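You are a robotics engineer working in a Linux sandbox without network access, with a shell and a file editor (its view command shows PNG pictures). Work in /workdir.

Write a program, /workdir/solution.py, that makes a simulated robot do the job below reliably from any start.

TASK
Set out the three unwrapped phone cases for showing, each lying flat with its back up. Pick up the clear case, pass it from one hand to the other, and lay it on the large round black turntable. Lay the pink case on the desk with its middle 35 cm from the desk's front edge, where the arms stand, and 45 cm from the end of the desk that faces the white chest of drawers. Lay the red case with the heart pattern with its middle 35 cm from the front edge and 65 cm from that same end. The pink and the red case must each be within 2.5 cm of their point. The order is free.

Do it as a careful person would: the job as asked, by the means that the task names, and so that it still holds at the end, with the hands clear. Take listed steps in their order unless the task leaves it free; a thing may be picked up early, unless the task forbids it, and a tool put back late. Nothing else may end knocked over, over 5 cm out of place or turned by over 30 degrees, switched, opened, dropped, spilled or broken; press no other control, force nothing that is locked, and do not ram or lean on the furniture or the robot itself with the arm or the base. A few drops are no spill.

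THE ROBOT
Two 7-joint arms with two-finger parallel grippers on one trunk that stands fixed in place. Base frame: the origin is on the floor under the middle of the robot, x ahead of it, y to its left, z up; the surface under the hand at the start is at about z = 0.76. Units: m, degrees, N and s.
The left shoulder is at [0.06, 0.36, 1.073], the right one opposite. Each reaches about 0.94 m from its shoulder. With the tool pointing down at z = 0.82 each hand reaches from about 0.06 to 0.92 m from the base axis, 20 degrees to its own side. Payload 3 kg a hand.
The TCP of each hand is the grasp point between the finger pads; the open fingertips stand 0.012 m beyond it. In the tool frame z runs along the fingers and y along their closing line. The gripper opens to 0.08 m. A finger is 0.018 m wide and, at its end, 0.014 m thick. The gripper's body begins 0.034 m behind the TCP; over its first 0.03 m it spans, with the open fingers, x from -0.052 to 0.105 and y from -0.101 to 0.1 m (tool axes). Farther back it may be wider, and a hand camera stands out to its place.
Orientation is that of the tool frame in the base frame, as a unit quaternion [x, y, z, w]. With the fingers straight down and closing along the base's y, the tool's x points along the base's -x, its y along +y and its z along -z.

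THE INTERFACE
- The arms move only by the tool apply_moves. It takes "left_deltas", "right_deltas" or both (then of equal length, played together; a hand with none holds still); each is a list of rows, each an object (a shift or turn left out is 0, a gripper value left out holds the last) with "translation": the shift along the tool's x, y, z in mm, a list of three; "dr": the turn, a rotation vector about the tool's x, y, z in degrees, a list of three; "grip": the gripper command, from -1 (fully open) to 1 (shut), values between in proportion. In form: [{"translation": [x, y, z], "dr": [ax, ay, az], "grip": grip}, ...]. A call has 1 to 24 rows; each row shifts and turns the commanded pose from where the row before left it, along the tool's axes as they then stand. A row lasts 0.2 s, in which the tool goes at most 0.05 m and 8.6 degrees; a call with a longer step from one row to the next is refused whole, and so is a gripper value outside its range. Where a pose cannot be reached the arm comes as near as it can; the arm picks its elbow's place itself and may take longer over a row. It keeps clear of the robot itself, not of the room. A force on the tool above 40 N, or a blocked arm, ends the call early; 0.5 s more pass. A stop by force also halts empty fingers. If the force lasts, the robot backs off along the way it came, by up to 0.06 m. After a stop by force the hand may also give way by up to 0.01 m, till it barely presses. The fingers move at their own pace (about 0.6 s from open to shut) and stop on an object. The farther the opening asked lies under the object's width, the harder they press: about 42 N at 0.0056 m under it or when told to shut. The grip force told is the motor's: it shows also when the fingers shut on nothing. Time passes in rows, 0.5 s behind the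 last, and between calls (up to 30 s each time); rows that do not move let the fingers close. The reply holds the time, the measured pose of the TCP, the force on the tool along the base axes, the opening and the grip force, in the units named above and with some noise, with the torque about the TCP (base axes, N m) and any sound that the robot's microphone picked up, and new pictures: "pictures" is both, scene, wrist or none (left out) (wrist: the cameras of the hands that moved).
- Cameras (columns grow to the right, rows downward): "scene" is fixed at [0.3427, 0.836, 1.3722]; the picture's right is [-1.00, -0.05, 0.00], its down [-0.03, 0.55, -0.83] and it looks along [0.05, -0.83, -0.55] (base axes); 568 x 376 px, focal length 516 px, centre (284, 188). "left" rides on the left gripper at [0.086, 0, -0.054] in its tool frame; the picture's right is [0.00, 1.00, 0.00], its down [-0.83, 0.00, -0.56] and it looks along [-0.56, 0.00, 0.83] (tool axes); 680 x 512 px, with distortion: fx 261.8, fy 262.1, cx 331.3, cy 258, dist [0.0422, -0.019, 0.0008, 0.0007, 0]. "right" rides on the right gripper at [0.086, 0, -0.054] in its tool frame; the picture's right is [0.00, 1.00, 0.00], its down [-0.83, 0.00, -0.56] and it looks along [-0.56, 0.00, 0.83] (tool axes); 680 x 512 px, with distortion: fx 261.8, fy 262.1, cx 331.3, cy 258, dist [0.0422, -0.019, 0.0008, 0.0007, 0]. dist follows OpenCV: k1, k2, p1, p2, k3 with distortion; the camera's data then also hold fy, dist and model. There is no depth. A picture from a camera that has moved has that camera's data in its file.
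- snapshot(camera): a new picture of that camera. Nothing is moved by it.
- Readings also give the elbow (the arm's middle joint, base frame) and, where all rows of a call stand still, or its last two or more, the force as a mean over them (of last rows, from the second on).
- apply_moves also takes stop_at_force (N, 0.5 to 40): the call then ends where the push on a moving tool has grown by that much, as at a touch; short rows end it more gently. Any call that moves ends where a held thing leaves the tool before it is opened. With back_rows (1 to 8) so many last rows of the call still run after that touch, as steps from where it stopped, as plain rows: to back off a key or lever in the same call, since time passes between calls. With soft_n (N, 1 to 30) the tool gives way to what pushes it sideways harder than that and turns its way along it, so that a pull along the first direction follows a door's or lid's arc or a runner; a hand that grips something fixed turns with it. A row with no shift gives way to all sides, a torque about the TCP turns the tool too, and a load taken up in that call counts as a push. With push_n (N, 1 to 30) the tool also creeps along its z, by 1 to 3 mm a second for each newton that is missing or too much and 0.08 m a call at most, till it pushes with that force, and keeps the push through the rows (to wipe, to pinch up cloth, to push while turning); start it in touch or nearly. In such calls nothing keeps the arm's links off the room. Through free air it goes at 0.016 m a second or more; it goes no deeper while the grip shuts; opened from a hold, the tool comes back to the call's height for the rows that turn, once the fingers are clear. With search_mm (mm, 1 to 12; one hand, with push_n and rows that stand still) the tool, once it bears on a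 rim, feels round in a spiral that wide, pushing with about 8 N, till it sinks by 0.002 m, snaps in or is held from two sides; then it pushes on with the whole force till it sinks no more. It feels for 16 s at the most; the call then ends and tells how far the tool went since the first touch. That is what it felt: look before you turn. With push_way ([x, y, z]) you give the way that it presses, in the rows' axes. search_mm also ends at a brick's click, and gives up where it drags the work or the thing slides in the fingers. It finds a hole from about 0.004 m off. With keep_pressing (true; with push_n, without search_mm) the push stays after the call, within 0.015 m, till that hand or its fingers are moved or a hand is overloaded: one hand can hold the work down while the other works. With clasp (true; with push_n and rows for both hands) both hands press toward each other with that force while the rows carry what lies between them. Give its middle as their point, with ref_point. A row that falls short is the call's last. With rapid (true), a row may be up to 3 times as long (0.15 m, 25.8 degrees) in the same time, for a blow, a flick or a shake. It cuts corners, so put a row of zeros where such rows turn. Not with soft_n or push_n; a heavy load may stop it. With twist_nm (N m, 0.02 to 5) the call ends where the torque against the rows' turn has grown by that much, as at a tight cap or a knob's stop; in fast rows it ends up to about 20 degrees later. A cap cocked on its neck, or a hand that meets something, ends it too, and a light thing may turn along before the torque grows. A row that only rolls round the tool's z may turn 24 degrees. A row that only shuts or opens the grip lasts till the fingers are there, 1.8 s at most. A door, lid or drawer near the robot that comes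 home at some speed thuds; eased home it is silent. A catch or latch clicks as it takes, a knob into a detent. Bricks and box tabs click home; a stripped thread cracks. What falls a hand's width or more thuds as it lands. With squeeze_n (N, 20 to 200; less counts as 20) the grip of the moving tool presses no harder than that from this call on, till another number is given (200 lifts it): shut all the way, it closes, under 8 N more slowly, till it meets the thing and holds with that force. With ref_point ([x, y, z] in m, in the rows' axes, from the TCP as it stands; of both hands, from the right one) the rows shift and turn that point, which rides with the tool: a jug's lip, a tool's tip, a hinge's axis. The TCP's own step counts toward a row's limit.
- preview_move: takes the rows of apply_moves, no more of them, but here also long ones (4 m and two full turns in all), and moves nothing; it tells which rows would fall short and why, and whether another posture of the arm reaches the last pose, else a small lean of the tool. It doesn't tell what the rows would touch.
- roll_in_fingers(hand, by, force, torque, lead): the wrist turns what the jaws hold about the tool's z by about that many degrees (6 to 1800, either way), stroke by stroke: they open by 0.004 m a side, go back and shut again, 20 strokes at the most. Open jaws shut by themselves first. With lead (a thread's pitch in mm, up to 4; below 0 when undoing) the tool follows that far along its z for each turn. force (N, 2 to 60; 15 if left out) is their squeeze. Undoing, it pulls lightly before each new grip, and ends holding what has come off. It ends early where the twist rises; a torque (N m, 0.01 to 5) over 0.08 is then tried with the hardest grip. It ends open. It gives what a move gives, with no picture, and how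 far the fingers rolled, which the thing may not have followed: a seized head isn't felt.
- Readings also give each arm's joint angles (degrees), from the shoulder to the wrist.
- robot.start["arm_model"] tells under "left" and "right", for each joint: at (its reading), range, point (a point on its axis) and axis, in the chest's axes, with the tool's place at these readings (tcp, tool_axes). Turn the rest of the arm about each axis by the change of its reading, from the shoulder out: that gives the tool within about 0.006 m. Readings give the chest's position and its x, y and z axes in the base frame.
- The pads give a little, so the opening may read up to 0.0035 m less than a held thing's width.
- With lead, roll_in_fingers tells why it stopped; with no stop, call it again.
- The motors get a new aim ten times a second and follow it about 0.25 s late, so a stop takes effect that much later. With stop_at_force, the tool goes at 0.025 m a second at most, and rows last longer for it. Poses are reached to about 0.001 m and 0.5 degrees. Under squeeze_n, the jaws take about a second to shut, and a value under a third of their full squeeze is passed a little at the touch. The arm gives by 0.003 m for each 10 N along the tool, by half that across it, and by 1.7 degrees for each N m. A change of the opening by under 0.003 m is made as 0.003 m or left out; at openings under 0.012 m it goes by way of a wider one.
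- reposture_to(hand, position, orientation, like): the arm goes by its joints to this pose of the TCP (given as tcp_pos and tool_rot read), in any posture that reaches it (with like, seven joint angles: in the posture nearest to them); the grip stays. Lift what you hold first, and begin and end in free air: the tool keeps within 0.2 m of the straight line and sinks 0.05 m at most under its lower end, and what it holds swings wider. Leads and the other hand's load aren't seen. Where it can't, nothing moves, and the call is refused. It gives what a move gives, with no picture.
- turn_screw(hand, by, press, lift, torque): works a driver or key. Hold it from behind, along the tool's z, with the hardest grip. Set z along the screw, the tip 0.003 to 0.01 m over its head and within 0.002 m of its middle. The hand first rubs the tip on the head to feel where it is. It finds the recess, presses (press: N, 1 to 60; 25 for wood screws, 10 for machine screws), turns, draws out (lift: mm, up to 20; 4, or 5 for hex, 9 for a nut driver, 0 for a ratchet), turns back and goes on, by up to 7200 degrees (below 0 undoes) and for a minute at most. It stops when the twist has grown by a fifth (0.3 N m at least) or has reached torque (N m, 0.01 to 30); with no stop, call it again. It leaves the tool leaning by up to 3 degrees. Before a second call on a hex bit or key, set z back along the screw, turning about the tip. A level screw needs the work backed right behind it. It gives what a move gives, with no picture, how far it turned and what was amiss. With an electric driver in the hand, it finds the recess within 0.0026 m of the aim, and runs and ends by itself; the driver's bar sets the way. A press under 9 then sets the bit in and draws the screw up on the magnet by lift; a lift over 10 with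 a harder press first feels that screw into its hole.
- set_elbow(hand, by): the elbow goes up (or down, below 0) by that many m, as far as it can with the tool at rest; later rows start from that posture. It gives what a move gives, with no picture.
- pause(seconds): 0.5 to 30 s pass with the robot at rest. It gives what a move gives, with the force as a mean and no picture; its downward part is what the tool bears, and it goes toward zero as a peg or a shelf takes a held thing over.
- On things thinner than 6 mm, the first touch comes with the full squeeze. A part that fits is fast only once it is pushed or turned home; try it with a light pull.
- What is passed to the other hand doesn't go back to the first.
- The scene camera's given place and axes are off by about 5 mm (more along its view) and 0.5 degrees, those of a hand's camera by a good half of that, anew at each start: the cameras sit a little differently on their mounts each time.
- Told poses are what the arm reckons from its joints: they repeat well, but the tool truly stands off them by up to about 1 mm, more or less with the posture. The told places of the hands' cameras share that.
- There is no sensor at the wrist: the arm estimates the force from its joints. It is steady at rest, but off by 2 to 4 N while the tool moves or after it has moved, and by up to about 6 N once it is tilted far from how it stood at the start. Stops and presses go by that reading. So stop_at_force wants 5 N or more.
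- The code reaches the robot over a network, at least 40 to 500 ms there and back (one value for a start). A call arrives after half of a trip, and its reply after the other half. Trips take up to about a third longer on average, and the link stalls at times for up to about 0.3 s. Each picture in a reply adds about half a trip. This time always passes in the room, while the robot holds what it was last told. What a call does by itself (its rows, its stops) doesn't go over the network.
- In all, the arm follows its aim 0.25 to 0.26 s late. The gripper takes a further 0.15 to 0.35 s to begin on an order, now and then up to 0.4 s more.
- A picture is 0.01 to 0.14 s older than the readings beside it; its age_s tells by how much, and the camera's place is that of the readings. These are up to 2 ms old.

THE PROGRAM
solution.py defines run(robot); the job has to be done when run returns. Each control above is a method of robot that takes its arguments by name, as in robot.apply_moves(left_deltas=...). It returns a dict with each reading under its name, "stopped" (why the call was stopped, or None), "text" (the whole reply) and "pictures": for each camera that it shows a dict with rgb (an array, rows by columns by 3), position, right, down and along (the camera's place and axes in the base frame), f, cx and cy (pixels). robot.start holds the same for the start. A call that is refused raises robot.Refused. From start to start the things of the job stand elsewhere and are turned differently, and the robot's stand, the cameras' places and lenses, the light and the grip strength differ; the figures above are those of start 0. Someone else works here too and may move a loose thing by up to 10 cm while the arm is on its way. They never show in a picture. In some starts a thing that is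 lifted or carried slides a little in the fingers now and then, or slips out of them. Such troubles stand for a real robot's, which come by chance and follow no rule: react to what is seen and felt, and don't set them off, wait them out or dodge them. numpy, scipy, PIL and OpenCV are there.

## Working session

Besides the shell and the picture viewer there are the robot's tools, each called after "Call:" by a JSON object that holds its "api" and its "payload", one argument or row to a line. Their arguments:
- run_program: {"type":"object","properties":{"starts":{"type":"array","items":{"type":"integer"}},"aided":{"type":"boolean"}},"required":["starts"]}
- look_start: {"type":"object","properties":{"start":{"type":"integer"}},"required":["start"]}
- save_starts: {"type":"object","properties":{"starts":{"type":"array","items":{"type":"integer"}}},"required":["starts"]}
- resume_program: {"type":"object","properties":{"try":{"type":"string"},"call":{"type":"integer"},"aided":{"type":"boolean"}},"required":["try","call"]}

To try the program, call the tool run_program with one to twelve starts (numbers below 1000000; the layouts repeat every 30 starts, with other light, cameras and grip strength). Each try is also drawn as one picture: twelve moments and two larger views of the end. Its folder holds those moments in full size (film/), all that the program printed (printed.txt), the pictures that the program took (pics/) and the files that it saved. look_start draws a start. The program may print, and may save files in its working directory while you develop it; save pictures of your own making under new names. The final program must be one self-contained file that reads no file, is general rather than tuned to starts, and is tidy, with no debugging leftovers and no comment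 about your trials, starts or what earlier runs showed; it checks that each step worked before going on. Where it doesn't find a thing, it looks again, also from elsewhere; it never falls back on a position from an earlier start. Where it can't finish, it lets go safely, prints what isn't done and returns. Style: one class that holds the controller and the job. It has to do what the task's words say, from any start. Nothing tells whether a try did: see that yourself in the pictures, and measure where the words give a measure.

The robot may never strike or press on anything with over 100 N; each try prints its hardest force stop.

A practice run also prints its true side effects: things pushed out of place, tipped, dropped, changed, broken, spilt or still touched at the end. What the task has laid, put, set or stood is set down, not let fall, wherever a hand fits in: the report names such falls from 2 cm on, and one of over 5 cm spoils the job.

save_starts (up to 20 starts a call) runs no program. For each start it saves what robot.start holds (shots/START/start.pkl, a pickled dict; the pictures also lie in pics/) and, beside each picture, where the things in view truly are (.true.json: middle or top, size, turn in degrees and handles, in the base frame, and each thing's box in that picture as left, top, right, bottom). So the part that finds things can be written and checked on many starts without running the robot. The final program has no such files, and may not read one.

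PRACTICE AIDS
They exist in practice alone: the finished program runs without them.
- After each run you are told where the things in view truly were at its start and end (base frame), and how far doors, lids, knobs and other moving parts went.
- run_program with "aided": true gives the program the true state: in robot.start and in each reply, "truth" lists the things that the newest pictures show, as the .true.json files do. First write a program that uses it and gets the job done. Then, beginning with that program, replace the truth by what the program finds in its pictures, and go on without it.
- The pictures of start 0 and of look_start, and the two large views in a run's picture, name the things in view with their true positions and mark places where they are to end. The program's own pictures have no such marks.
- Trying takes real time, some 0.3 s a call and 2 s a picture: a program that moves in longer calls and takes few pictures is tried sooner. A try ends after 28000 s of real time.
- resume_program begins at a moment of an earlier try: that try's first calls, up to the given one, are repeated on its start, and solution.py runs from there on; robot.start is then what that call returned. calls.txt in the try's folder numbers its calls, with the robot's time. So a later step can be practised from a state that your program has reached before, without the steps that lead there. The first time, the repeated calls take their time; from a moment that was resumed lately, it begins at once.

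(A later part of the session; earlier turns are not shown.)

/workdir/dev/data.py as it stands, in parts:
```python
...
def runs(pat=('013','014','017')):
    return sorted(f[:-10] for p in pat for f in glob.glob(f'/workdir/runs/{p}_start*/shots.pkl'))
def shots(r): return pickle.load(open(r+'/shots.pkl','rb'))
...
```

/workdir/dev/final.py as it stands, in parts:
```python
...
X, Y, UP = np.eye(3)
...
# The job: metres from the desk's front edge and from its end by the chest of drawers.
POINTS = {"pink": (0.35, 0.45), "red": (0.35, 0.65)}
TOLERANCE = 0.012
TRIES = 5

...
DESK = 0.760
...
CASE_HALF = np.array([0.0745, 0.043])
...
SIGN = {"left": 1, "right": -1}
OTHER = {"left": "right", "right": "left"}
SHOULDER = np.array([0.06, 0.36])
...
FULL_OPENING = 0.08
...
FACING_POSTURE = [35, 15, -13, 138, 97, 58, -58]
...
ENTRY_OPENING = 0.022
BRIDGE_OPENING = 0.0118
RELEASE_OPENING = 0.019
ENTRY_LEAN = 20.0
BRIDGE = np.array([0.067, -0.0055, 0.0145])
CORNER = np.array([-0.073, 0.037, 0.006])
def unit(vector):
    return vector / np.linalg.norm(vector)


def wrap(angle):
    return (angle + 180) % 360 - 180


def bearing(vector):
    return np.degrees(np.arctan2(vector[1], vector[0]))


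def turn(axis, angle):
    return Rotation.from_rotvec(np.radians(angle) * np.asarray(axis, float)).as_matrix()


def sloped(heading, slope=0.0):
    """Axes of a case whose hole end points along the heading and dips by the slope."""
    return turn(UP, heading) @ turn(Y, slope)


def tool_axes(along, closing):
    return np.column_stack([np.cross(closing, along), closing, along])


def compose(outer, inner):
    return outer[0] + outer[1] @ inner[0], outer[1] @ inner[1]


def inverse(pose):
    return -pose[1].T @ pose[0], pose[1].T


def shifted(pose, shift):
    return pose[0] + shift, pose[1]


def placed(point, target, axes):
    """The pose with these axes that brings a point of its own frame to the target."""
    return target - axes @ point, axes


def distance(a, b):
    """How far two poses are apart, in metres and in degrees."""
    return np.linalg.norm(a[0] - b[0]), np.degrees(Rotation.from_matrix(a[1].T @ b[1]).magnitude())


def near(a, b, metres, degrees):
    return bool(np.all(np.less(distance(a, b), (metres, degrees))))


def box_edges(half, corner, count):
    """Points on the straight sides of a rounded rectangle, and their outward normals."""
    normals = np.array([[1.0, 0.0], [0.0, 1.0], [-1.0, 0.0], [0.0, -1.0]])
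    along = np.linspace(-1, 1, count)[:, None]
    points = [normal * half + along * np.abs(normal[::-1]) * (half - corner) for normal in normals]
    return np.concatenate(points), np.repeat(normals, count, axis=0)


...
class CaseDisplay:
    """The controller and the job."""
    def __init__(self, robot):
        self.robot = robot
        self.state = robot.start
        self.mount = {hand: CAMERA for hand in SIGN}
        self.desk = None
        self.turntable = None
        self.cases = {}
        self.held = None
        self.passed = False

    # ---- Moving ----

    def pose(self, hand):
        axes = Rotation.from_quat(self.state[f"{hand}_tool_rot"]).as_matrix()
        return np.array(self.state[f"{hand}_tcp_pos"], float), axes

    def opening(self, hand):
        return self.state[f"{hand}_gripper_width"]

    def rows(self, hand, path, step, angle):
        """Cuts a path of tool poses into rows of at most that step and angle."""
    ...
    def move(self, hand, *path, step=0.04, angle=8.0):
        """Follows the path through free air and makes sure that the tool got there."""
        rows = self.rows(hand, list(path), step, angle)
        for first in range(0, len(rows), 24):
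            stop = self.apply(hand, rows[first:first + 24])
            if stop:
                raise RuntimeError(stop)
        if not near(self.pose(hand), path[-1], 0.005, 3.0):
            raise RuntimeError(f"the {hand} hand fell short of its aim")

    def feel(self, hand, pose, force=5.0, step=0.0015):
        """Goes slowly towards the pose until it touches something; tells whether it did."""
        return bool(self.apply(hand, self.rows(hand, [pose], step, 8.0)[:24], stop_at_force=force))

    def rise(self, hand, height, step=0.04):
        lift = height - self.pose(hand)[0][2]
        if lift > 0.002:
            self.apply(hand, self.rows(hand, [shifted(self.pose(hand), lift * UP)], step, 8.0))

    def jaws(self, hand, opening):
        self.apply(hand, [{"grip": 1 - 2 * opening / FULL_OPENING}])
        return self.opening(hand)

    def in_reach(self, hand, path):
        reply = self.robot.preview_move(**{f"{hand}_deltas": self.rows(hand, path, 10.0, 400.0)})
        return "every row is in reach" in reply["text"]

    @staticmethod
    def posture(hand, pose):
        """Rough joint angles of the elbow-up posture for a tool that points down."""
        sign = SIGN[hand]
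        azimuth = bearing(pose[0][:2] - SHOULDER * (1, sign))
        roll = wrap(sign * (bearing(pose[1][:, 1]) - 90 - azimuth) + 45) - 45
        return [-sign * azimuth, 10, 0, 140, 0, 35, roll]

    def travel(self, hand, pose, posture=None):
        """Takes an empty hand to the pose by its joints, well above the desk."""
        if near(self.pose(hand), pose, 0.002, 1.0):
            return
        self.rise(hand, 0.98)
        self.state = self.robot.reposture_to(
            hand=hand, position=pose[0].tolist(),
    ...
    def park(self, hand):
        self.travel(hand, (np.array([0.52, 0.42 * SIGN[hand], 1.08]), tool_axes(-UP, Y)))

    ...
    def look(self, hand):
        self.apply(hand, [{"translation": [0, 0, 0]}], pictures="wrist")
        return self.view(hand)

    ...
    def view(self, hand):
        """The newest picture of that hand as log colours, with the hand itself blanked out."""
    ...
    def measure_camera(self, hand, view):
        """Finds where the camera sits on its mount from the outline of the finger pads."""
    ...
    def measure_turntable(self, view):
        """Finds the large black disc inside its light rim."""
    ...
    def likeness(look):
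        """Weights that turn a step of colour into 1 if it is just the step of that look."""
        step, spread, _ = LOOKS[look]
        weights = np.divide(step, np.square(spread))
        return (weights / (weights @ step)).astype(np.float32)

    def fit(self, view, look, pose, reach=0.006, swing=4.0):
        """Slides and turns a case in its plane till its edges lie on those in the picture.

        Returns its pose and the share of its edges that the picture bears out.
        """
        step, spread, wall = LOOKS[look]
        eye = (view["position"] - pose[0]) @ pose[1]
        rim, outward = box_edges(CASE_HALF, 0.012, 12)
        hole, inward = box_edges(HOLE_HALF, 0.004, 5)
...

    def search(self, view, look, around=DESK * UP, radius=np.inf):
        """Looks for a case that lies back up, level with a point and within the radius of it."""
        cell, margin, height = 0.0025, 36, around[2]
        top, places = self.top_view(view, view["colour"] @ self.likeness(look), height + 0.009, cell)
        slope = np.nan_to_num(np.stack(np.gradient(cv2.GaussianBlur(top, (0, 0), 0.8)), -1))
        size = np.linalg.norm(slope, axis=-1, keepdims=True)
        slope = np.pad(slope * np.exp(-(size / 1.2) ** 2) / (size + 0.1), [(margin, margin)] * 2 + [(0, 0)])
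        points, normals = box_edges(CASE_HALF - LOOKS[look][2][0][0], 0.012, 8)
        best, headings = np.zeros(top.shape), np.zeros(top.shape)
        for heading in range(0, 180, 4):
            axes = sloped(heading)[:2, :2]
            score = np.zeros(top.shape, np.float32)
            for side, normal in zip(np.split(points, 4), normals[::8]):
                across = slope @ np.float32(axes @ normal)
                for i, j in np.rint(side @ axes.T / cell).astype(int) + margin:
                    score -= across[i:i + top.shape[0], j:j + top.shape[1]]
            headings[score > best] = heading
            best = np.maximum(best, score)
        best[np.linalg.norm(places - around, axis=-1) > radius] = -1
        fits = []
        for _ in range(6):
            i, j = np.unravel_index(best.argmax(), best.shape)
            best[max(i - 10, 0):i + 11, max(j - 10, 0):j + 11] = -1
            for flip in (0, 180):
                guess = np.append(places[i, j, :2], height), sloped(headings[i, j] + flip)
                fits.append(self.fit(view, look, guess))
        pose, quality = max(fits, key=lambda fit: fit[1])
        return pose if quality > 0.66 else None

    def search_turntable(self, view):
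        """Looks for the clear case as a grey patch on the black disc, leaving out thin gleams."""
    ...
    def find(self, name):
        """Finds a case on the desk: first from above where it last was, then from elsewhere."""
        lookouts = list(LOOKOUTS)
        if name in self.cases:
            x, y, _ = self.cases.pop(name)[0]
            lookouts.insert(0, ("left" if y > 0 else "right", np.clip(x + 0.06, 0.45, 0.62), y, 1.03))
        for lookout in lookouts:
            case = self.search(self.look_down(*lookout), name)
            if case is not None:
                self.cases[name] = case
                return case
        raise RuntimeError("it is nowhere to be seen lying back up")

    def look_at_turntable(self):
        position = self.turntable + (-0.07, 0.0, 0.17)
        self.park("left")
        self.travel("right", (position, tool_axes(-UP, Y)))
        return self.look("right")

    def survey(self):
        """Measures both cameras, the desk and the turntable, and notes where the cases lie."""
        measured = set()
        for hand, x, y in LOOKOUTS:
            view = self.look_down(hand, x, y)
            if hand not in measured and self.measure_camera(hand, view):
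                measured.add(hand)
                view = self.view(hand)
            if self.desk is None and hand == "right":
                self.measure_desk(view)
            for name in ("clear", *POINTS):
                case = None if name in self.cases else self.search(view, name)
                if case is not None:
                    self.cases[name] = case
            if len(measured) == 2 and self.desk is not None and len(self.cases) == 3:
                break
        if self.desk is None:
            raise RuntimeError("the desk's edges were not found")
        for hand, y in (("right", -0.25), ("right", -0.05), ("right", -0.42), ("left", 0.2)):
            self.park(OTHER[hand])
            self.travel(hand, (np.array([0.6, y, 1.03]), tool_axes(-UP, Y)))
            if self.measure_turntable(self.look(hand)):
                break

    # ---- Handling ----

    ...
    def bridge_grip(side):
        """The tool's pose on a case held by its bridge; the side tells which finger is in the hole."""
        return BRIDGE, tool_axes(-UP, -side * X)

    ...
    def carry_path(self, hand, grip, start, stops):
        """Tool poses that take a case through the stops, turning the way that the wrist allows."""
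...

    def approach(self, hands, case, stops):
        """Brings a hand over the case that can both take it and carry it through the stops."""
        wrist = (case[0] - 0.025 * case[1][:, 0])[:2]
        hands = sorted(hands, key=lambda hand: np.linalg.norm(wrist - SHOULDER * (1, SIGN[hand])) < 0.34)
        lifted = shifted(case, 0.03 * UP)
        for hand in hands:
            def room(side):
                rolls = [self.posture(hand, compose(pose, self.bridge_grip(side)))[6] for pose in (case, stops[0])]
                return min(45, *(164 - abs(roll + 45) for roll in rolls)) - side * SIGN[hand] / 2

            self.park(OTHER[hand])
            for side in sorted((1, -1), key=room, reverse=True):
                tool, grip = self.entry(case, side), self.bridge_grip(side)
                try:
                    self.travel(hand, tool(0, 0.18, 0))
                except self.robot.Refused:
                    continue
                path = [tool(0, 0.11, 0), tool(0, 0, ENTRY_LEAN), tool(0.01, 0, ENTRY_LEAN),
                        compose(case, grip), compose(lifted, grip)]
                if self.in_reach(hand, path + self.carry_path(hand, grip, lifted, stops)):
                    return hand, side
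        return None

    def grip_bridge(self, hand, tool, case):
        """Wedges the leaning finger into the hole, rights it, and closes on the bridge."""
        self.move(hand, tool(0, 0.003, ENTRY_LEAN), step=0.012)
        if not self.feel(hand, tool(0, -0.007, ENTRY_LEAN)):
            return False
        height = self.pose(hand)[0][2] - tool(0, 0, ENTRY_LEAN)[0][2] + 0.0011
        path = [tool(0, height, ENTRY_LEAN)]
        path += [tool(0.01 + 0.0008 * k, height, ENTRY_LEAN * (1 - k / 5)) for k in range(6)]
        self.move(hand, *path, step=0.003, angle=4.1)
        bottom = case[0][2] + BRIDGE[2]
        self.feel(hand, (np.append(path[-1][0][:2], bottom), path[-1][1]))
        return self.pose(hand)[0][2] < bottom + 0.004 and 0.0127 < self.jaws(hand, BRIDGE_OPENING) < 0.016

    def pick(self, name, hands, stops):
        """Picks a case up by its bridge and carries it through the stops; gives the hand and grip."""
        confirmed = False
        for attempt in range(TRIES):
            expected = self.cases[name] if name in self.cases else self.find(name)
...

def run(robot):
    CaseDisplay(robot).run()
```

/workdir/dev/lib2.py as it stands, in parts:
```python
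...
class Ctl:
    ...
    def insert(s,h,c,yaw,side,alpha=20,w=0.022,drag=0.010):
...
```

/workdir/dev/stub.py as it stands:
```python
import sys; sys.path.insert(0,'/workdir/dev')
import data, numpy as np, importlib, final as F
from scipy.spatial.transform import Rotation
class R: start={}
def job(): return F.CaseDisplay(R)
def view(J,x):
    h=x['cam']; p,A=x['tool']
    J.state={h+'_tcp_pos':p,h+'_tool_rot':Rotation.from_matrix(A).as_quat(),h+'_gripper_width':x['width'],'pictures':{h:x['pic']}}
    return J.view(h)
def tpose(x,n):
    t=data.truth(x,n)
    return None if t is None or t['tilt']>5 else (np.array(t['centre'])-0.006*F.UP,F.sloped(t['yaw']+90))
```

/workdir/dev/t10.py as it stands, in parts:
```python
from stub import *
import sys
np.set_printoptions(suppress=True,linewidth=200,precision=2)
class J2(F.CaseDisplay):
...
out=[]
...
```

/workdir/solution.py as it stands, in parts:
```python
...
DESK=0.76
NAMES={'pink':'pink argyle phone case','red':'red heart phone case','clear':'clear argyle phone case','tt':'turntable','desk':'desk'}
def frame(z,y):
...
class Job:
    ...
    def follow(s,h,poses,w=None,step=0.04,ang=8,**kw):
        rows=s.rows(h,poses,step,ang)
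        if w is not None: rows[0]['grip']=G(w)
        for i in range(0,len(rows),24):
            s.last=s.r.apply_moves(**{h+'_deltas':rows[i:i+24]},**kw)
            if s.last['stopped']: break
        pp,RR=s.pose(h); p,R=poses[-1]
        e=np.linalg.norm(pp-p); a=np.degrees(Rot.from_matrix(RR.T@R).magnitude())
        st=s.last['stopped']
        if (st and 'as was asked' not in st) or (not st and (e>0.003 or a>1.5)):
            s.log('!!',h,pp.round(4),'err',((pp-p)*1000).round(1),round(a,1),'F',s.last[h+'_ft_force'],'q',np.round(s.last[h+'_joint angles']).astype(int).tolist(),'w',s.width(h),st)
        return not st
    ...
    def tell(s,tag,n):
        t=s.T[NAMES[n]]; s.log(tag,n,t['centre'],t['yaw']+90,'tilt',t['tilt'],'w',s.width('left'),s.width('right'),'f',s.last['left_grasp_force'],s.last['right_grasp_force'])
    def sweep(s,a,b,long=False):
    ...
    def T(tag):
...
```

View /workdir/dev/o.png

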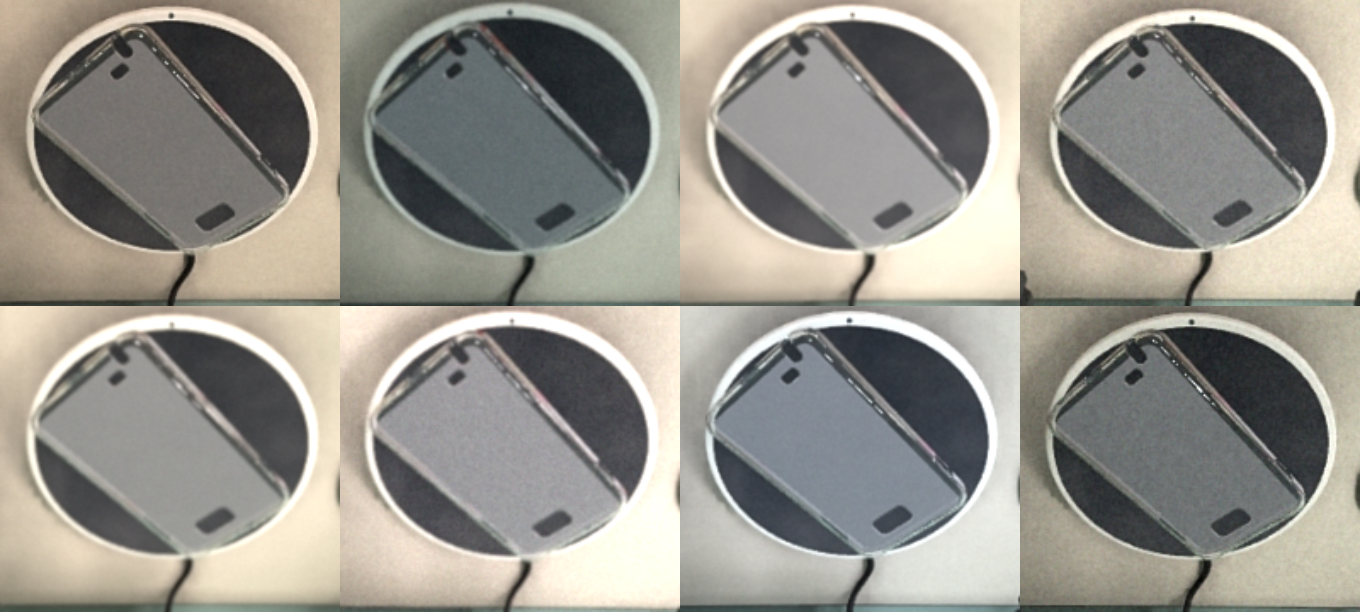

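```bash
cd /workdir/dev; sed -i 's/def fit(self, view, look, pose, reach=0.006, swing=4.0):/def fit(self, view, look, pose, reach=0.012, swing=5.0):/' final.py; python3 t10.py; cat >> t10.py <<'E'
r=data.runs()[0]; S=data.shots(r); J=J2(R)
for x in S[:2]: J.measure_camera(x['cam'],view(J,x))
x=[x for x in S if x['tag']=='laid clear'][0]; v=view(J,x); J.fits=[]; J.measure_turntable(v); T=tpose(x,'clear'); J.search_turntable(v)
for p,q in J.fits[:6]:
    e=F.compose(F.inverse(T),p); print(e[0]*1000,round(F.bearing(e[1][:,0])),round(q,2))
E
python3 t10.py | tail -6
```

```text
0.84/0.44 0.79/0.37 0.87/0.42 0.00/0.00(off) 0.00/0.00(off) 0.92/0.38 0.86/0.39 0.84/0.43 0.84/0.50 0.84/0.51 0.87/0.38 0.84/0.47 0.87/0.44 0.82/0.39 0.87/0.41 0.86/0.46 0.80/0.38 0.81/0.42 0.83/0.40 0.84/0.40 0.86/0.48 0.00/0.00(off)
[-25.27  -2.66   0.  ] 1 0.23
[-25.53  -2.51   0.  ] -179 0.44
[-1.98 -1.92  0.  ] 0 0.84
[-1.77 -2.18  0.  ] 180 0.25
[  6.12 -33.     0.  ] 89 0.17
[  6.12 -33.     0.  ] -91 0.17
```

```bash
cd /workdir/dev; python3 - <<'E'
s=open('final.py').read()
a=s.index("    def approach(self")
s=s[:a]+'''    def approach(self, hands, case, stops):
        """Brings a hand over the case that can both take it and carry it through the stops."""
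        def awkwardness(choice):
            hand, side = choice
            wrist = (case[0] - 0.025 * case[1][:, 0])[:2] - SHOULDER * (1, SIGN[hand])
            rolls = [self.posture(hand, compose(pose, self.bridge_grip(side)))[6] for pose in (case, stops[0])]
            twist = max(120, *(abs(roll + 45) for roll in rolls)) + side * SIGN[hand] / 2
            return self.fell_short.count(choice), np.linalg.norm(wrist) < 0.34, hands.index(hand), twist

        lifted = shifted(case, 0.03 * UP)
        for hand, side in sorted([(hand, side) for hand in hands for side in (1, -1)], key=awkwardness):
            tool, grip = self.entry(case, side), self.bridge_grip(side)
            self.choice = hand, side
            self.park(OTHER[hand])
            try:
                self.travel(hand, tool(0, 0.18, 0))
            except self.robot.Refused:
                continue
            path = [tool(0, 0.11, 0), tool(0, 0, ENTRY_LEAN), tool(0.01, 0, ENTRY_LEAN),
                    compose(case, grip), compose(lifted, grip)]
            if self.in_reach(hand, path + self.carry_path(hand, grip, lifted, stops)):
                return self.choice
        return None

    def grip_bridge(self, hand, tool, case):
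        """Wedges the leaning finger into the hole, rights it, and closes on the bridge."""
        self.move(hand, tool(0, 0.003, ENTRY_LEAN), step=0.012)
        if not self.feel(hand, tool(0, -0.007, ENTRY_LEAN)):
            raise RuntimeError("the finger did not meet it")
        height = self.pose(hand)[0][2] - tool(0, 0, ENTRY_LEAN)[0][2] + 0.0011
        path = [tool(0, height, ENTRY_LEAN)]
        path += [tool(0.01 + 0.0008 * k, height, ENTRY_LEAN * (1 - k / 5)) for k in range(6)]
        self.move(hand, *path, step=0.003, angle=4.1)
        bottom = case[0][2] + BRIDGE[2]
        self.feel(hand, (np.append(path[-1][0][:2], bottom), path[-1][1]))
        if self.pose(hand)[0][2] > bottom + 0.004:
            raise RuntimeError("the finger did not go into its hole")
        if not BRIDGE_HELD < self.jaws(hand, BRIDGE_OPENING) < 0.016:
            self.jaws(hand, RELEASE_OPENING)
            raise RuntimeError("the jaws did not catch it")

    def pick(self, name, hands, stops):
        """Picks a case up by its bridge and carries it through the stops.

        Gives the hand and its grip, or None if none of the hands can reach.
        """
        expected = self.cases[name]
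        choice = self.approach(hands, expected, stops)
        if choice is None:
            return None
        hand, side = choice
        self.jaws(hand, ENTRY_OPENING)
        other_view = self.attempt % 3
        self.move(hand, self.entry(expected, side)(0.02 * other_view, 0.11 + 0.015 * other_view, 0))
        case = self.search(self.look(hand), name, expected[0], 0.02)
        if case is None or not near(case, expected, 0.025, 12.0):
            raise RuntimeError("it is not where it was seen before")
        tool, grip = self.entry(case, side), self.bridge_grip(side)
        self.move(hand, tool(0, 0.05, 0), tool(0, 0.04, ENTRY_LEAN), tool(0, 0.028, ENTRY_LEAN),
                  step=0.025, angle=4.1)
        again, quality = self.fit(self.look(hand), name, case)
        if self.attempt < 3 and not (quality > 0.35 and near(again, case, 0.005, 4.0)):
            raise RuntimeError("it is no longer under the finger")
        self.grip_bridge(hand, tool, case)

        origin = compose(self.pose(hand), inverse(grip))
        self.held = hand, lambda: self.set_down(hand, grip, origin)
        lifted = shifted(origin, 0.03 * UP)
        self.move(hand, compose(lifted, grip), step=0.01)
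        self.move(hand, *self.carry_path(hand, grip, lifted, stops), step=0.03)
        self.check_hold(hand)
        return hand, grip

    def holds(self, hand):
        return self.state[f"{hand}_grasp_force"] > 5 and self.opening(hand) > 0.008

    def check_hold(self, hand):
        if not self.holds(hand):
            raise RuntimeError("it slipped from the fingers")

    def set_down(self, hand, grip, goal):
        """Takes a case that is held by its bridge to the goal, lowers it and draws the finger out."""
        case, above = compose(self.pose(hand), inverse(grip)), shifted(goal, 0.03 * UP)
        if not near(case, above, 0.01, 3.0):
            self.move(hand, *self.carry_path(hand, grip, case, [above]), step=0.03)
        self.move(hand, compose(shifted(goal, 0.012 * UP), grip), step=0.01)
        self.feel(hand, compose(goal, grip), force=6.0, step=0.004)
        self.jaws(hand, RELEASE_OPENING)
        self.held = None
        self.withdraw(hand)

    def lay(self, name, hands, goal):
        """Picks a case up with one of these hands and lays it at the goal."""
        taken = self.pick(name, hands, [shifted(goal, 0.03 * UP)])
        if taken is None:
            raise RuntimeError("it is out of reach")
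        self.set_down(*taken, goal)
        self.cases[name] = goal

    def pass_clear_case(self):
        """The left hand picks the clear case up, and the right one takes it over by a corner."""
        below = np.array([(self.desk[0] + 0.33 * self.desk[1][:, 0])[0], 0.0, DESK]), sloped(90)
        offered = below[0] + 0.07 * UP, sloped(90, 28)
        if self.pick("clear", ["left"], [shifted(below, 0.03 * UP), offered]) is None:
            self.lay("clear", ["right"], below)
            raise RuntimeError("it had to be brought within reach of the left hand")
        along, _, back = offered[1].T
        taking = shifted(compose(offered, self.corner_grip()), 0.004 * back)
        self.travel("right", shifted(taking, 0.08 * UP - 0.1 * along), FACING_POSTURE)
        self.jaws("right", TAKING_OPENING)
        self.move("right", shifted(taking, -0.05 * along))
        self.check_hold("left")
        self.move("right", taking, step=0.012)
        if not 0.009 < self.jaws("right", 0.0) < 0.014:
            self.jaws("right", TAKING_OPENING)
            raise RuntimeError("the right hand missed it")
        self.jaws("left", RELEASE_OPENING)
        self.held = "right", lambda: self.lower_by_corner(below)
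        self.passed = True
        del self.cases["clear"]
        self.withdraw("left")
        self.move("left", shifted(self.pose("left"), 0.06 * UP + 0.04 * Y))
        self.park("left")
        self.check_hold("right")

    def lower_by_corner(self, goal):
        """Rests the far end of the case at the goal, then lets its corner down on the lower finger."""
        far_end, corner = CASE_HALF[0] * X, np.array([-CASE_HALF[0], CORNER[1], 0.0])
        heading = bearing(goal[1][:, 0])

        def tilted(slope):
            return placed(far_end, goal[0] + goal[1] @ far_end, sloped(heading, slope))

        def under_corner(slope):
            position, axes = tilted(slope)
            pad = np.array([0.0, -FULL_OPENING / 2, corner[0] - CORNER[0]])
            return placed(pad, position + axes @ corner, sloped(heading, 57) @ self.corner_grip()[1])

        self.move("right", shifted(compose(tilted(27), self.corner_grip()), 0.003 * UP), step=0.008)
        self.jaws("right", FULL_OPENING / 2)
        self.jaws("right", FULL_OPENING)
        self.held = None
        self.move("right", under_corner(11), step=0.005, angle=3.0)
        self.feel("right", shifted(under_corner(0), -0.008 * UP), force=6.0, step=0.003)
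        self.move("right", shifted(self.pose("right"), 0.022 * goal[1] @ unit(corner)), step=0.004)
        self.rise("right", goal[0][2] + 0.08, step=0.015)

    def lay_clear_case(self):
        """Passes the clear case and lays it on the turntable; once passed, it stays with the right hand."""
        if self.passed:
            self.lay("clear", ["right"], (self.turntable, sloped(90)))
            del self.cases["clear"]
            return
        self.pass_clear_case()
        # The held corner is to overhang the platter, so that the finger under it can get out.
        axes = sloped(42)
        overhang = 0.019 * axes @ unit(CORNER * (1, 1, 0))
        over = compose((self.turntable + overhang + 0.065 * UP, axes @ turn(Y, 27)), self.corner_grip())
        self.move("right", shifted(self.pose("right"), 0.02 * UP), over, step=0.03)
        self.measure_turntable(self.look("right"))
        self.check_hold("right")
        self.lower_by_corner((self.turntable + overhang, axes))

    def let_go(self):
        """Sets down whatever is still held and takes both hands away from the desk."""
        holder, put_back = self.held or (None, None)
        for hand in sorted(SIGN, key=lambda hand: hand == holder):
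            if hand == holder and self.holds(hand):
                put_back()
            self.withdraw(hand)
            self.park(hand)
        self.held = None

    # ---- The job ----

    def goal(self, name):
        return compose(self.desk, (np.array([*POINTS[name], 0.0]), np.eye(3)))

    def is_done(self, name):
        """Looks whether that case lies where it belongs, back up."""
        if name == "clear":
            return self.passed and self.search_turntable(self.look_at_turntable()) is not None
        return self.find(name) and np.linalg.norm(self.cases[name][0] - self.goal(name)[0]) < TOLERANCE

    def is_blocked(self, name):
        """Whether another case lies on that one's point."""
        if name not in POINTS:
            return False
        position, axes = self.goal(name)
        rim = box_edges(CASE_HALF, 0.0, 8)[0] @ np.eye(2, 3)
        others = [case[0] + rim @ case[1].T for other, case in self.cases.items() if other != name]
        return any((np.abs((points - position) @ axes)[:, :2] < CASE_HALF + 0.015).all(1).any()
                   for points in others)

    def set_out(self, name):
        """Takes one case to its place, beginning anew after each setback; tells whether it is there."""
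        self.fell_short = []
        for self.attempt in range(TRIES):
            try:
                if (self.attempt or name not in self.cases) and not self.find(name):
                    print(f"The {name} case is nowhere to be seen lying back up.")
                    return False
                if name == "clear":
                    self.lay_clear_case()
                else:
                    hands = ["left", "right"] if self.cases[name][0][1] > 0 else ["right", "left"]
                    self.lay(name, hands, self.goal(name))
                if self.is_done(name):
                    return True
                print(f"The {name} case does not lie right yet.")
            except (RuntimeError, self.robot.Refused) as setback:
                print(f"The {name} case: {setback}.")
                self.let_go()
        return False

    def run(self):
        done, waiting = set(), list(NAMES)
        try:
            self.survey()
            for _ in range(3):
                while waiting:
                    name = min(waiting, key=self.is_blocked)
                    waiting.remove(name)
                    if self.set_out(name):
                        done.add(name)
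                waiting = [name for name in NAMES if name in done and not self.is_done(name)]
                done.difference_update(waiting)
                if not waiting:
                    break
            self.let_go()
        except (RuntimeError, self.robot.Refused) as problem:
            print(f"Stopped: {problem}.")
        undone = [name for name in NAMES if name not in done]
        print(f"Not set out: {', '.join(undone)}." if undone else "All three cases are set out.")


def run(robot):
    CaseDisplay(robot).run()
'''
s=s.replace('''POINTS = {''','''NAMES = ("clear", "pink", "red")\nPOINTS = {''').replace('for name in ("clear", *POINTS):','for name in NAMES:').replace("TRIES = 5","TRIES = 7")
s=s.replace("RELEASE_OPENING = 0.019\n","BRIDGE_HELD = 0.0127\nRELEASE_OPENING = 0.019\nTAKING_OPENING = 0.056\n")
s=s.replace('''        self.passed = False

''','''        self.passed = False
        self.attempt = 0
        self.choice = None
        self.fell_short = []

''',1)
s=s.replace('''            raise RuntimeError(f"the {hand} hand fell short''','''            self.fell_short.append(self.choice)
            raise RuntimeError(f"the {hand} hand fell short''')
s=s.replace('''    def jaws(self, hand, opening):''','''    def withdraw(self, hand):
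        """Draws the fingers straight back, if they are down among the things."""
        position, axes = self.pose(hand)
        if position[2] < DESK + 0.13:
            self.apply(hand, self.rows(hand, [(position - 0.04 * axes[:, 2], axes)], 0.009, 8.0))

    def jaws(self, hand, opening):''')
s=s.replace('''                self.cases[name] = case
                return case
        raise RuntimeError("it is nowhere to be seen lying back up")
''','''                self.cases[name] = case
                return True
        return False
''')
s=s.replace('''            if self.measure_turntable(self.look(hand)):
                break
''','''            if self.measure_turntable(self.look(hand)):
                return
        raise RuntimeError("the turntable was not found")
''')
s=s.replace('''    @staticmethod
    def entry(case''','''    @staticmethod
    def corner_grip():
        """The tool's pose on a case held by the faces of a corner at its lower end."""
        return CORNER, tool_axes(X, UP)

    @staticmethod
    def entry(case''')
open('final.py','w').write(s)
E
cat > wrap.py <<'E'
import pickle,traceback
TN={'pink':'pink argyle phone case','red':'red heart phone case','clear':'clear argyle phone case','tt':'turntable','desk':'desk'}
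class Dev(CaseDisplay):
    def __init__(s,robot):
        super().__init__(robot); s.shots=[]; s.T={}; s.maxf=0; s.name=None
    def log(s,*a):
        open('log.txt','a').write(' '.join(str(x) for x in (f"[{s.state['clock']:.0f}]",)+a)+'\n')
    def q(s,h): return np.round(s.state[h+'_joint angles']).astype(int).tolist()
    def apply(s,h,rows,**o):
        st=super().apply(h,rows,**o)
        if st: s.log(' stop',h,np.round(s.pose(h)[0],4),s.state[h+'_ft_force'],st[:90],'|',sys._getframe(2).f_code.co_name)
        return st
    def look(s,h):
        v=super().look(h); tag=sys._getframe(1).f_code.co_name+' '+str(s.name)
        tr=s.state.get('truth') or []
        for t in tr: s.T[t['name']]=t
        s.shots.append(dict(tag=tag,cam=h,pic=dict(s.state['pictures'][h]),truth=tr,tool=s.pose(h),width=s.opening(h),mount=s.mount[h]))
        t=next((t for t in tr if t['name']==TN.get(s.name)),None)
        s.log('look',len(s.shots)-1,tag,h,t and (t['centre'],t['yaw']+90,t['tilt']))
        return v
    def fit(s,*a,**k):
        r=super().fit(*a,**k)
        if sys._getframe(1).f_code.co_name=='pick': s.log(' near',round(r[1],2),np.round(distance(r[0],a[2]),4))
        else: s.fits.append(r[1])
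        return r
    def search(s,v,look,*a):
        s.fits=[]; r=super().search(v,look,*a)
        s.log(' search',look,np.round(sorted(s.fits)[-2:],2),r and (np.round(r[0],4),round(bearing(r[1][:,0]),1)))
        return r
    def measure_turntable(s,v):
        r=super().measure_turntable(v); s.log(' tt',r,np.round(s.turntable,4) if r else '',s.T.get('turntable',{}).get('top')); return r
    def approach(s,*a):
        r=super().approach(*a); s.log('approach',r,r and s.q(r[0])); return r
    def jaws(s,h,w):
        r=super().jaws(h,w); s.log(' jaws',h,w,r,s.state[h+'_grasp_force'],'z',round(s.pose(h)[0][2],4)); return r
    def check_hold(s,h):
        s.log(' hold',h,s.opening(h),s.state[h+'_grasp_force']); super().check_hold(h)
    def set_out(s,n):
        s.name=n; return super().set_out(n)
    def is_done(s,n):
        s.name=n; return super().is_done(n)
    def let_go(s):
        s.log('let_go',repr(sys.exc_info()[1])[:150]); super().let_go()
import sys
def run(robot):
    j=Dev(robot)
    try: j.run()
    finally: pickle.dump(j.shots,open('shots.pkl','wb'))
E
cat > mk.sh <<'E'
mk(){ python3 - "${1:-/workdir/dev/wrap.py}" <<'F'
import sys
a=open('/workdir/dev/final.py').read(); a=a[:a.index('def run(robot):')]
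open('/workdir/solution.py','w').write(a+open(sys.argv[1]).read())
F
}
E
. ./mk.sh; mk; python3 -c "import sys; sys.path.insert(0,'/workdir'); import solution"; wc -l final.py
```

```text
771 final.py
```

Call:
{"api": "run_program", "payload": {
  "starts": [22],
  "aided": true
}}

```text
start 22: the program ran to its end; ended at 206 s after 111 calls; force stops 0; side effects: none; picture: runs/020_start22/film.png
truly, at the start (base frame, m): clear argyle phone case middle [0.347, 0.07, 0.766], turned 167.0 degrees; turntable top [0.76, -0.195, 0.799], turned -90.0 degrees; pink argyle phone case middle [0.377, -0.095, 0.766], turned -90.0 degrees; right side of the desk top [0.59, -0.05, 0.76], turned -90.0 degrees; red heart phone case middle [0.334, 0.233, 0.766], turned -90.0 degrees; desk middle [0.571, 0.45, 0.38], turned -90.0 degrees; turntable power key middle [0.682, -0.195, 0.776], slid to -0.0 (shut 0.0, open 0.002); microfibre cloth middle [0.544, -0.252, 0.761], its own corners [[0.468, -0.186, 0.761], [0.479, -0.324, 0.761], [0.616, -0.317, 0.761], [0.605, -0.18, 0.761]], 100% lying open; turntable platter middle [0.76, -0.195, 0.796], turned to -0.0 degrees (shut 0.0, open 360.0); printer 7 key middle [0.666, -0.358, 0.813], slid to -0.0 (shut 0.0, open 0.002); printer 4 key middle [0.691, -0.358, 0.813], slid to -0.0 (shut 0.0, open 0.002); display turntable middle [0.76, -0.195, 0.775], turned -90.0 degrees; printer 1 key middle [0.716, -0.358, 0.813], slid to -0.0 (shut 0.0, open 0.002); printer 8 key middle [0.666, -0.386, 0.813], slid to -0.0 (shut 0.0, open 0.002); printer 5 key middle [0.691, -0.386, 0.813], slid to -0.0 (shut 0.0, open 0.002); printer 2 key middle [0.716, -0.386, 0.813], slid to -0.0 (shut 0.0, open 0.002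)
truly, at the end (base frame, m): clear argyle phone case middle [0.748, -0.194, 0.805], turned -50.0 degrees; turntable top [0.76, -0.195, 0.799], turned -90.0 degrees; pink argyle phone case middle [0.536, -0.047, 0.766], turned -89.0 degrees; right side of the desk top [0.59, -0.05, 0.76], turned -90.0 degrees; red heart phone case middle [0.534, 0.154, 0.766], turned -89.0 degrees; desk middle [0.571, 0.45, 0.38], turned -90.0 degrees; spray pump middle [0.525, -0.435, 0.891], slid to -0.0 (shut 0.0, open 0.006); screen cleaner spray middle [0.525, -0.435, 0.819], turned -90.0 degrees; printer 9 key middle [0.666, -0.414, 0.813], slid to -0.0 (shut 0.0, open 0.002); printer print key middle [0.666, -0.442, 0.813], slid to -0.0 (shut 0.0, open 0.002); printer 8 key middle [0.666, -0.386, 0.813], slid to -0.0 (shut 0.0, open 0.002); printer 7 key middle [0.666, -0.358, 0.813], slid to -0.0 (shut 0.0, open 0.002); printer 6 key middle [0.691, -0.414, 0.813], slid to -0.0 (shut 0.0, open 0.002); printer 0 key middle [0.691, -0.442, 0.813], slid to -0.0 (shut 0.0, open 0.002); printer 5 key middle [0.691, -0.386, 0.813], slid to -0.0 (shut 0.0, open 0.002); printer 4 key middle [0.691, -0.358, 0.813], slid to -0.0 (shut 0.0, open 0.002)
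truly, parts that move: turntable power key slides from 0 (shut) to 2 (open) mm: -0 at the start, -0 to -0 on the way, -0 at the end; turntable platter turns from 0 (shut) to 360 (open) degrees: -0 at the start, -0 to -0 on the way, -0 at the end; printer 7 key slides from 0 (shut) to 2 (open) mm: -0 at the start, -0 to -0 on the way, -0 at the end; printer 4 key slides from 0 (shut) to 2 (open) mm: -0 at the start, -0 to -0 on the way, -0 at the end; printer 1 key slides from 0 (shut) to 2 (open) mm: -0 at the start, -0 to -0 on the way, -0 at the end; printer 8 key slides from 0 (shut) to 2 (open) mm: -0 at the start, -0 to -0 on the way, -0 at the end; printer 5 key slides from 0 (shut) to 2 (open) mm: -0 at the start, -0 to -0 on the way, -0 at the end; printer 2 key slides from 0 (shut) to 2 (open) mm: -0 at the start, -0 to -0 on the way, -0 at the end
The clear case: it is not where it was seen before.
All three cases are set out.
```

```bash
cd /workdir; cut -c1-190 runs/020_start22/log.txt
```

```text
[6] look 0 look_down None right None
[6]  search clear [0.4 1. ] (array([0.3454, 0.0707, 0.76  ]), np.float64(-102.3))
[6]  search pink [0.4 1. ] (array([ 0.376 , -0.0942,  0.76  ]), np.float64(0.0))
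[6]  search red [0.7  0.98] (array([0.3325, 0.2356, 0.76  ]), np.float64(-0.7))
[13] look 1 look_down None left None
[19] look 2 survey None right None
[19]  tt True [ 0.7589 -0.1954  0.799 ] [0.76, -0.195, 0.799]
[25] approach ('left', -1) [50, -8, 4, 145, 1, 43, -139]
[27]  jaws left 0.022 0.0218 0.1 z 0.9637
[29] look 3 pick clear left ([0.347, 0.07, 0.766], 257.0, 0)
[29]  search clear [0.38 0.55] None
[29] let_go RuntimeError('it is not where it was seen before')
[39] look 4 look_down clear left ([0.347, 0.07, 0.766], 257.0, 0)
[39]  search clear [0.39 0.99] (array([0.3475, 0.071 , 0.76  ]), np.float64(-102.2))
[44] approach ('left', -1) [50, -8, 4, 145, 1, 43, -139]
[45]  jaws left 0.022 0.0218 0.0 z 0.9644
[47] look 5 pick clear left ([0.347, 0.07, 0.766], 257.0, 0)
[47]  search clear [0.39 0.72] (array([0.3467, 0.0702, 0.76  ]), np.float64(-103.3))
[51] look 6 pick clear left ([0.347, 0.07, 0.766], 257.0, 0)
[51]  near 0.75 [0.0011 0.152 ]
[55]  stop left [0.3257 0.0038 0.7883] [-0.7, -0.4, 0.3] stopped in row 7 (left hand): the force on the tool changed by as much as was asked; the c | grip_bridge
[61]  jaws left 0.0118 0.0137 18.6 z 0.7749
[70]  hold left 0.0137 18.4
[74]  jaws right 0.056 0.056 0.0 z 1.0002
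[76]  hold left 0.0137 18.8
[79]  jaws right 0.0 0.0109 31.5 z 0.873
[80]  jaws left 0.019 0.0182 0.0 z 0.8124
[88]  hold right 0.0109 32.2
[91] look 7 lay_clear_case clear right ([0.741, -0.199, 0.869], 42.0, 28)
[91]  tt True [ 0.7592 -0.1951  0.799 ] [0.76, -0.195, 0.799]
[91]  hold right 0.0109 32.0
[94]  jaws right 0.04 0.0398 0.5 z 0.8746
[96]  jaws right 0.08 0.08 0.4 z 0.8745
[110] look 8 look_at_turntable clear right ([0.748, -0.194, 0.805], 40.0, 0)
[110]  search clear on black [0.43 0.83] (array([ 0.7484, -0.1954,  0.799 ]), np.float64(42.1))
[114] approach ('right', 1) [30, -4, 4, 141, 1, 43, -57]
[116]  jaws right 0.022 0.022 0.1 z 0.9639
[118] look 9 pick pink right ([0.377, -0.095, 0.766], 0.0, 0)
[118]  search pink [0.38 1.  ] (array([ 0.3777, -0.096 ,  0.76  ]), np.float64(-0.1))
[122] look 10 pick pink right ([0.377, -0.095, 0.766], 0.0, 0)
[122]  near 0.83 [0.0005 0.2   ]
[126]  stop right [ 0.4475 -0.1013  0.7883] [-1.5, 2.4, 1.7] stopped in row 7 (right hand): the force on the tool changed by as much as was asked; the  | grip_bridge
[132]  jaws right 0.0118 0.0137 18.2 z 0.7751
[136]  hold right 0.0137 18.9
[140]  jaws right 0.019 0.0187 0.1 z 0.7739
[147] look 11 look_down pink right ([0.536, -0.047, 0.766], 1.0, 0)
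[147]  search pink [0.39 0.99] (array([ 0.5357, -0.0472,  0.76  ]), np.float64(0.8))
[150] approach ('right', 1) [58, 30, 2, 92, -1, 58, -29]
[152]  jaws right 0.022 0.0217 0.1 z 0.9639
[154] look 12 pick red right ([0.334, 0.233, 0.766], 0.0, 0)
[154]  search red [0.58 1.  ] (array([0.3353, 0.2325, 0.76  ]), np.float64(-0.4))
[158] look 13 pick red right ([0.334, 0.233, 0.766], 0.0, 0)
[158]  near 0.89 [3.000e-04 5.147e-01]
[162]  stop right [0.4052 0.2268 0.7879] [-1.9, 0.5, 0.5] stopped in row 7 (right hand): the force on the tool changed by as much as was asked; the  | grip_bridge
[168]  jaws right 0.0118 0.0137 18.5 z 0.7746
[172]  hold right 0.0137 18.1
[176]  jaws right 0.019 0.0187 0.0 z 0.7743
[186] look 14 look_down red left ([0.534, 0.154, 0.766], 1.0, 0)
[186]  search red [0.67 1.  ] (array([0.5347, 0.1547, 0.76  ]), np.float64(0.3))
[192] look 15 look_at_turntable clear right ([0.748, -0.194, 0.805], 40.0, 0)
[192]  search clear on black [0.44 0.85] (array([ 0.7485, -0.1954,  0.799 ]), np.float64(41.7))
[196] look 16 look_down pink right ([0.536, -0.047, 0.766], 1.0, 0)
[196]  search pink [0.39 0.99] (array([ 0.5357, -0.047 ,  0.76  ]), np.float64(0.4))
[203] look 17 look_down red left ([0.534, 0.154, 0.766], 1.0, 0)
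[203]  search red [0.64 1.  ] (array([0.5345, 0.1546, 0.76  ]), np.float64(0.6))
[203] let_go None
```

View /workdir/runs/020_start22/film.png

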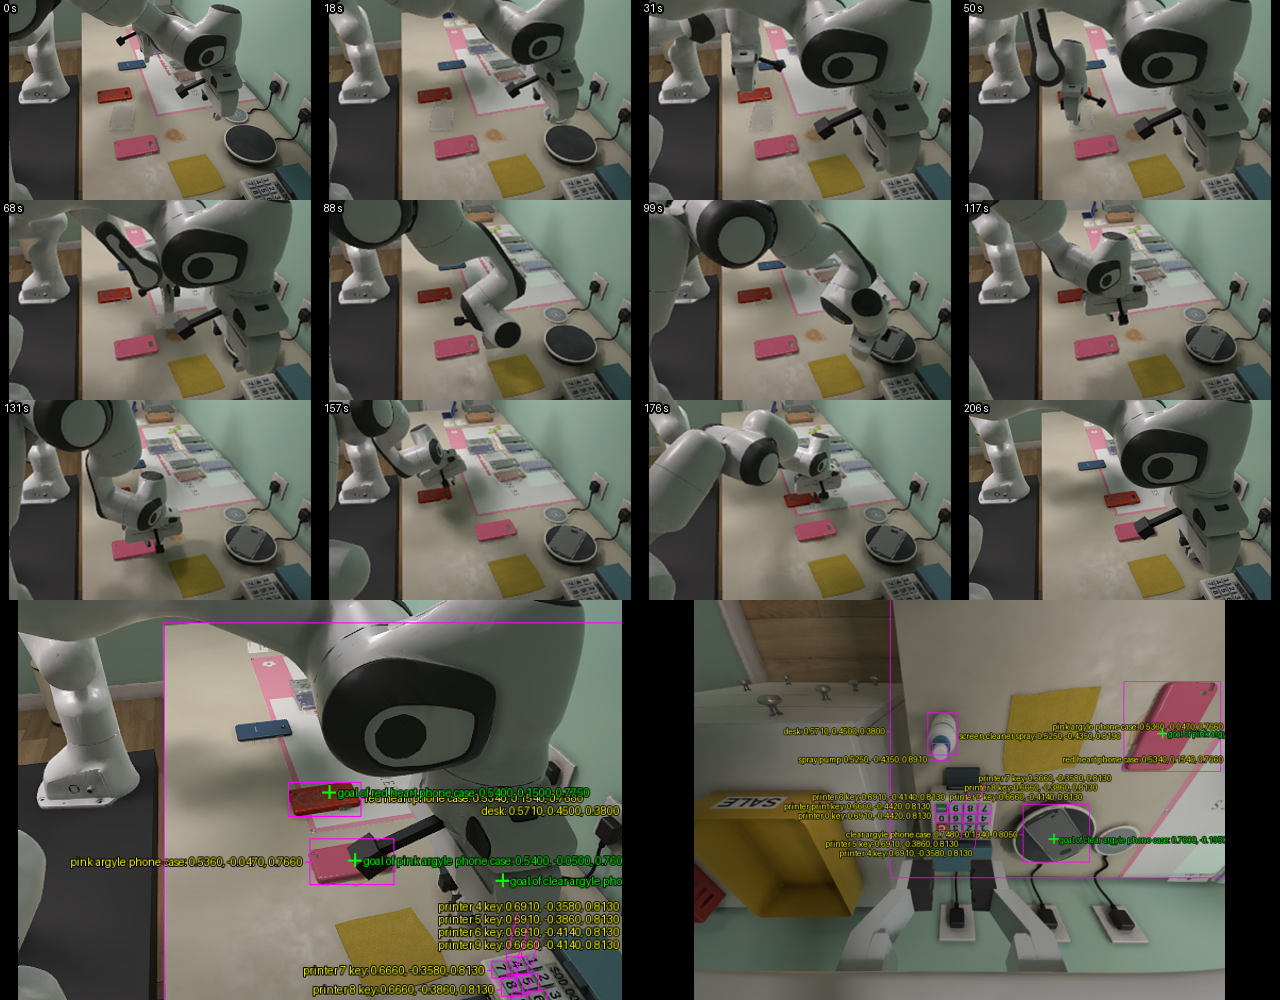

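```bash
cd /workdir/dev; cat > v6.py <<'E'
from stub import *
import cv2,sys
from PIL import Image
rows=[]
for spec in sys.argv[1:]:
    r,i=spec.split(':'); x=data.shots('/workdir/runs/'+r)[int(i)]; J=job(); J.mount[x['cam']]=x['mount']; v=view(J,x)
    n=x['tag'].split()[-1]; n=n if n in F.LOOKS else 'clear'
    T=v['colour']@J.likeness(n); c=np.nan_to_num(np.clip(100+(T-np.nanmedian(T))*(50 if n=='clear' else 120),0,255)).astype(np.uint8)
    rows.append(np.hstack([x['pic']['rgb'],np.dstack([c]*3)]))
I=np.vstack(rows); I=cv2.resize(I,None,fx=0.8,fy=0.8,interpolation=cv2.INTER_AREA)
Image.fromarray(I).save('o.png')
E
python3 v6.py 020_start22:3 020_start22:6; grep -n "" ../runs/020_start22/calls.txt | sed -n 38,50p | cut -c1-120
```

```text
38:38 75.6 s apply_moves
39:39 77.4 s apply_moves
40:40 79.2 s apply_moves
41:41 80.5 s apply_moves
42:42 82.3 s apply_moves
43:43 83.4 s apply_moves
44:44 84.6 s apply_moves
45:45 87.7 s reposture_to
46:46 90.4 s apply_moves
47:47 91.3 s apply_moves
48:48 93.1 s apply_moves
49:49 94.5 s apply_moves
50:50 95.9 s apply_moves
```

View /workdir/dev/o.png

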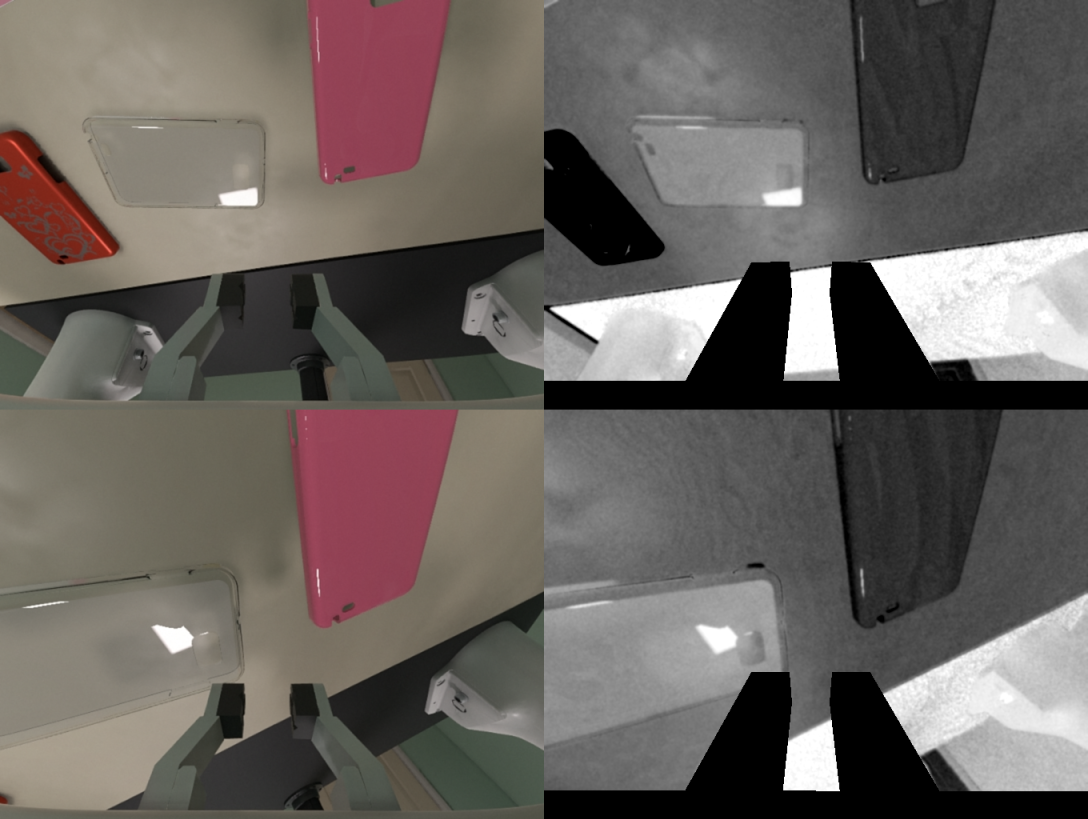

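```bash
cd /workdir/dev; python3 - <<'E'
s=open('final.py').read()
s=s.replace("def search(self, view, look, around=DESK * UP, radius=np.inf):","def search(self, view, look, around=DESK * UP, radius=np.inf, least=0.66):")
s=s.replace("return pose if quality > 0.66 else None","return pose if quality > least else None")
s=s.replace("self.search(self.look(hand), name, expected[0], 0.02)","self.search(self.look(hand), name, expected[0], 0.02, least=0.45)")
open('final.py','w').write(s)
s=open('wrap.py').read()
s=s.replace("def search(s,v,look,*a):","def search(s,v,look,*a,**k):").replace("super().search(v,look,*a)","super().search(v,look,*a,**k)")
open('wrap.py','w').write(s)
E
cat > y1.py <<'E'
class Dev(CaseDisplay):
    def apply(s,h,rows,**o):
        n=4 if len(rows)>4 else len(rows)
        for i in range(0,len(rows),n):
            st=super().apply(h,rows[i:i+n],pictures='wrist',**o)
            t=[t for t in s.state['truth'] if t['name'].startswith('clear')]
            p,R=s.pose(h); Q=p+R@[0,-s.opening(h)/2,0]
            if t:
                t=t[0]; A=sloped(t['yaw']+90,t['tilt']); c=np.array(t['centre'])+A@[-0.0745,0.037,-0.006]
                print(t['centre'],t['yaw']+90,t['tilt'],'pitch',round(np.degrees(np.arcsin(-R[2,2]))),'Qz',round(Q[2],3),'corner in pad',((c-Q)@R*1000).round(0),st and st[:30])
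            if st: break
        return st
def run(robot):
    j=Dev(robot); axes=sloped(42)
    j.lower_by_corner((np.array([0.7592,-0.1951,0.799])+0.019*axes@unit(CORNER*(1,1,0)),axes))
E
. ./mk.sh; mk y1.py
```

```text
(no output)
```

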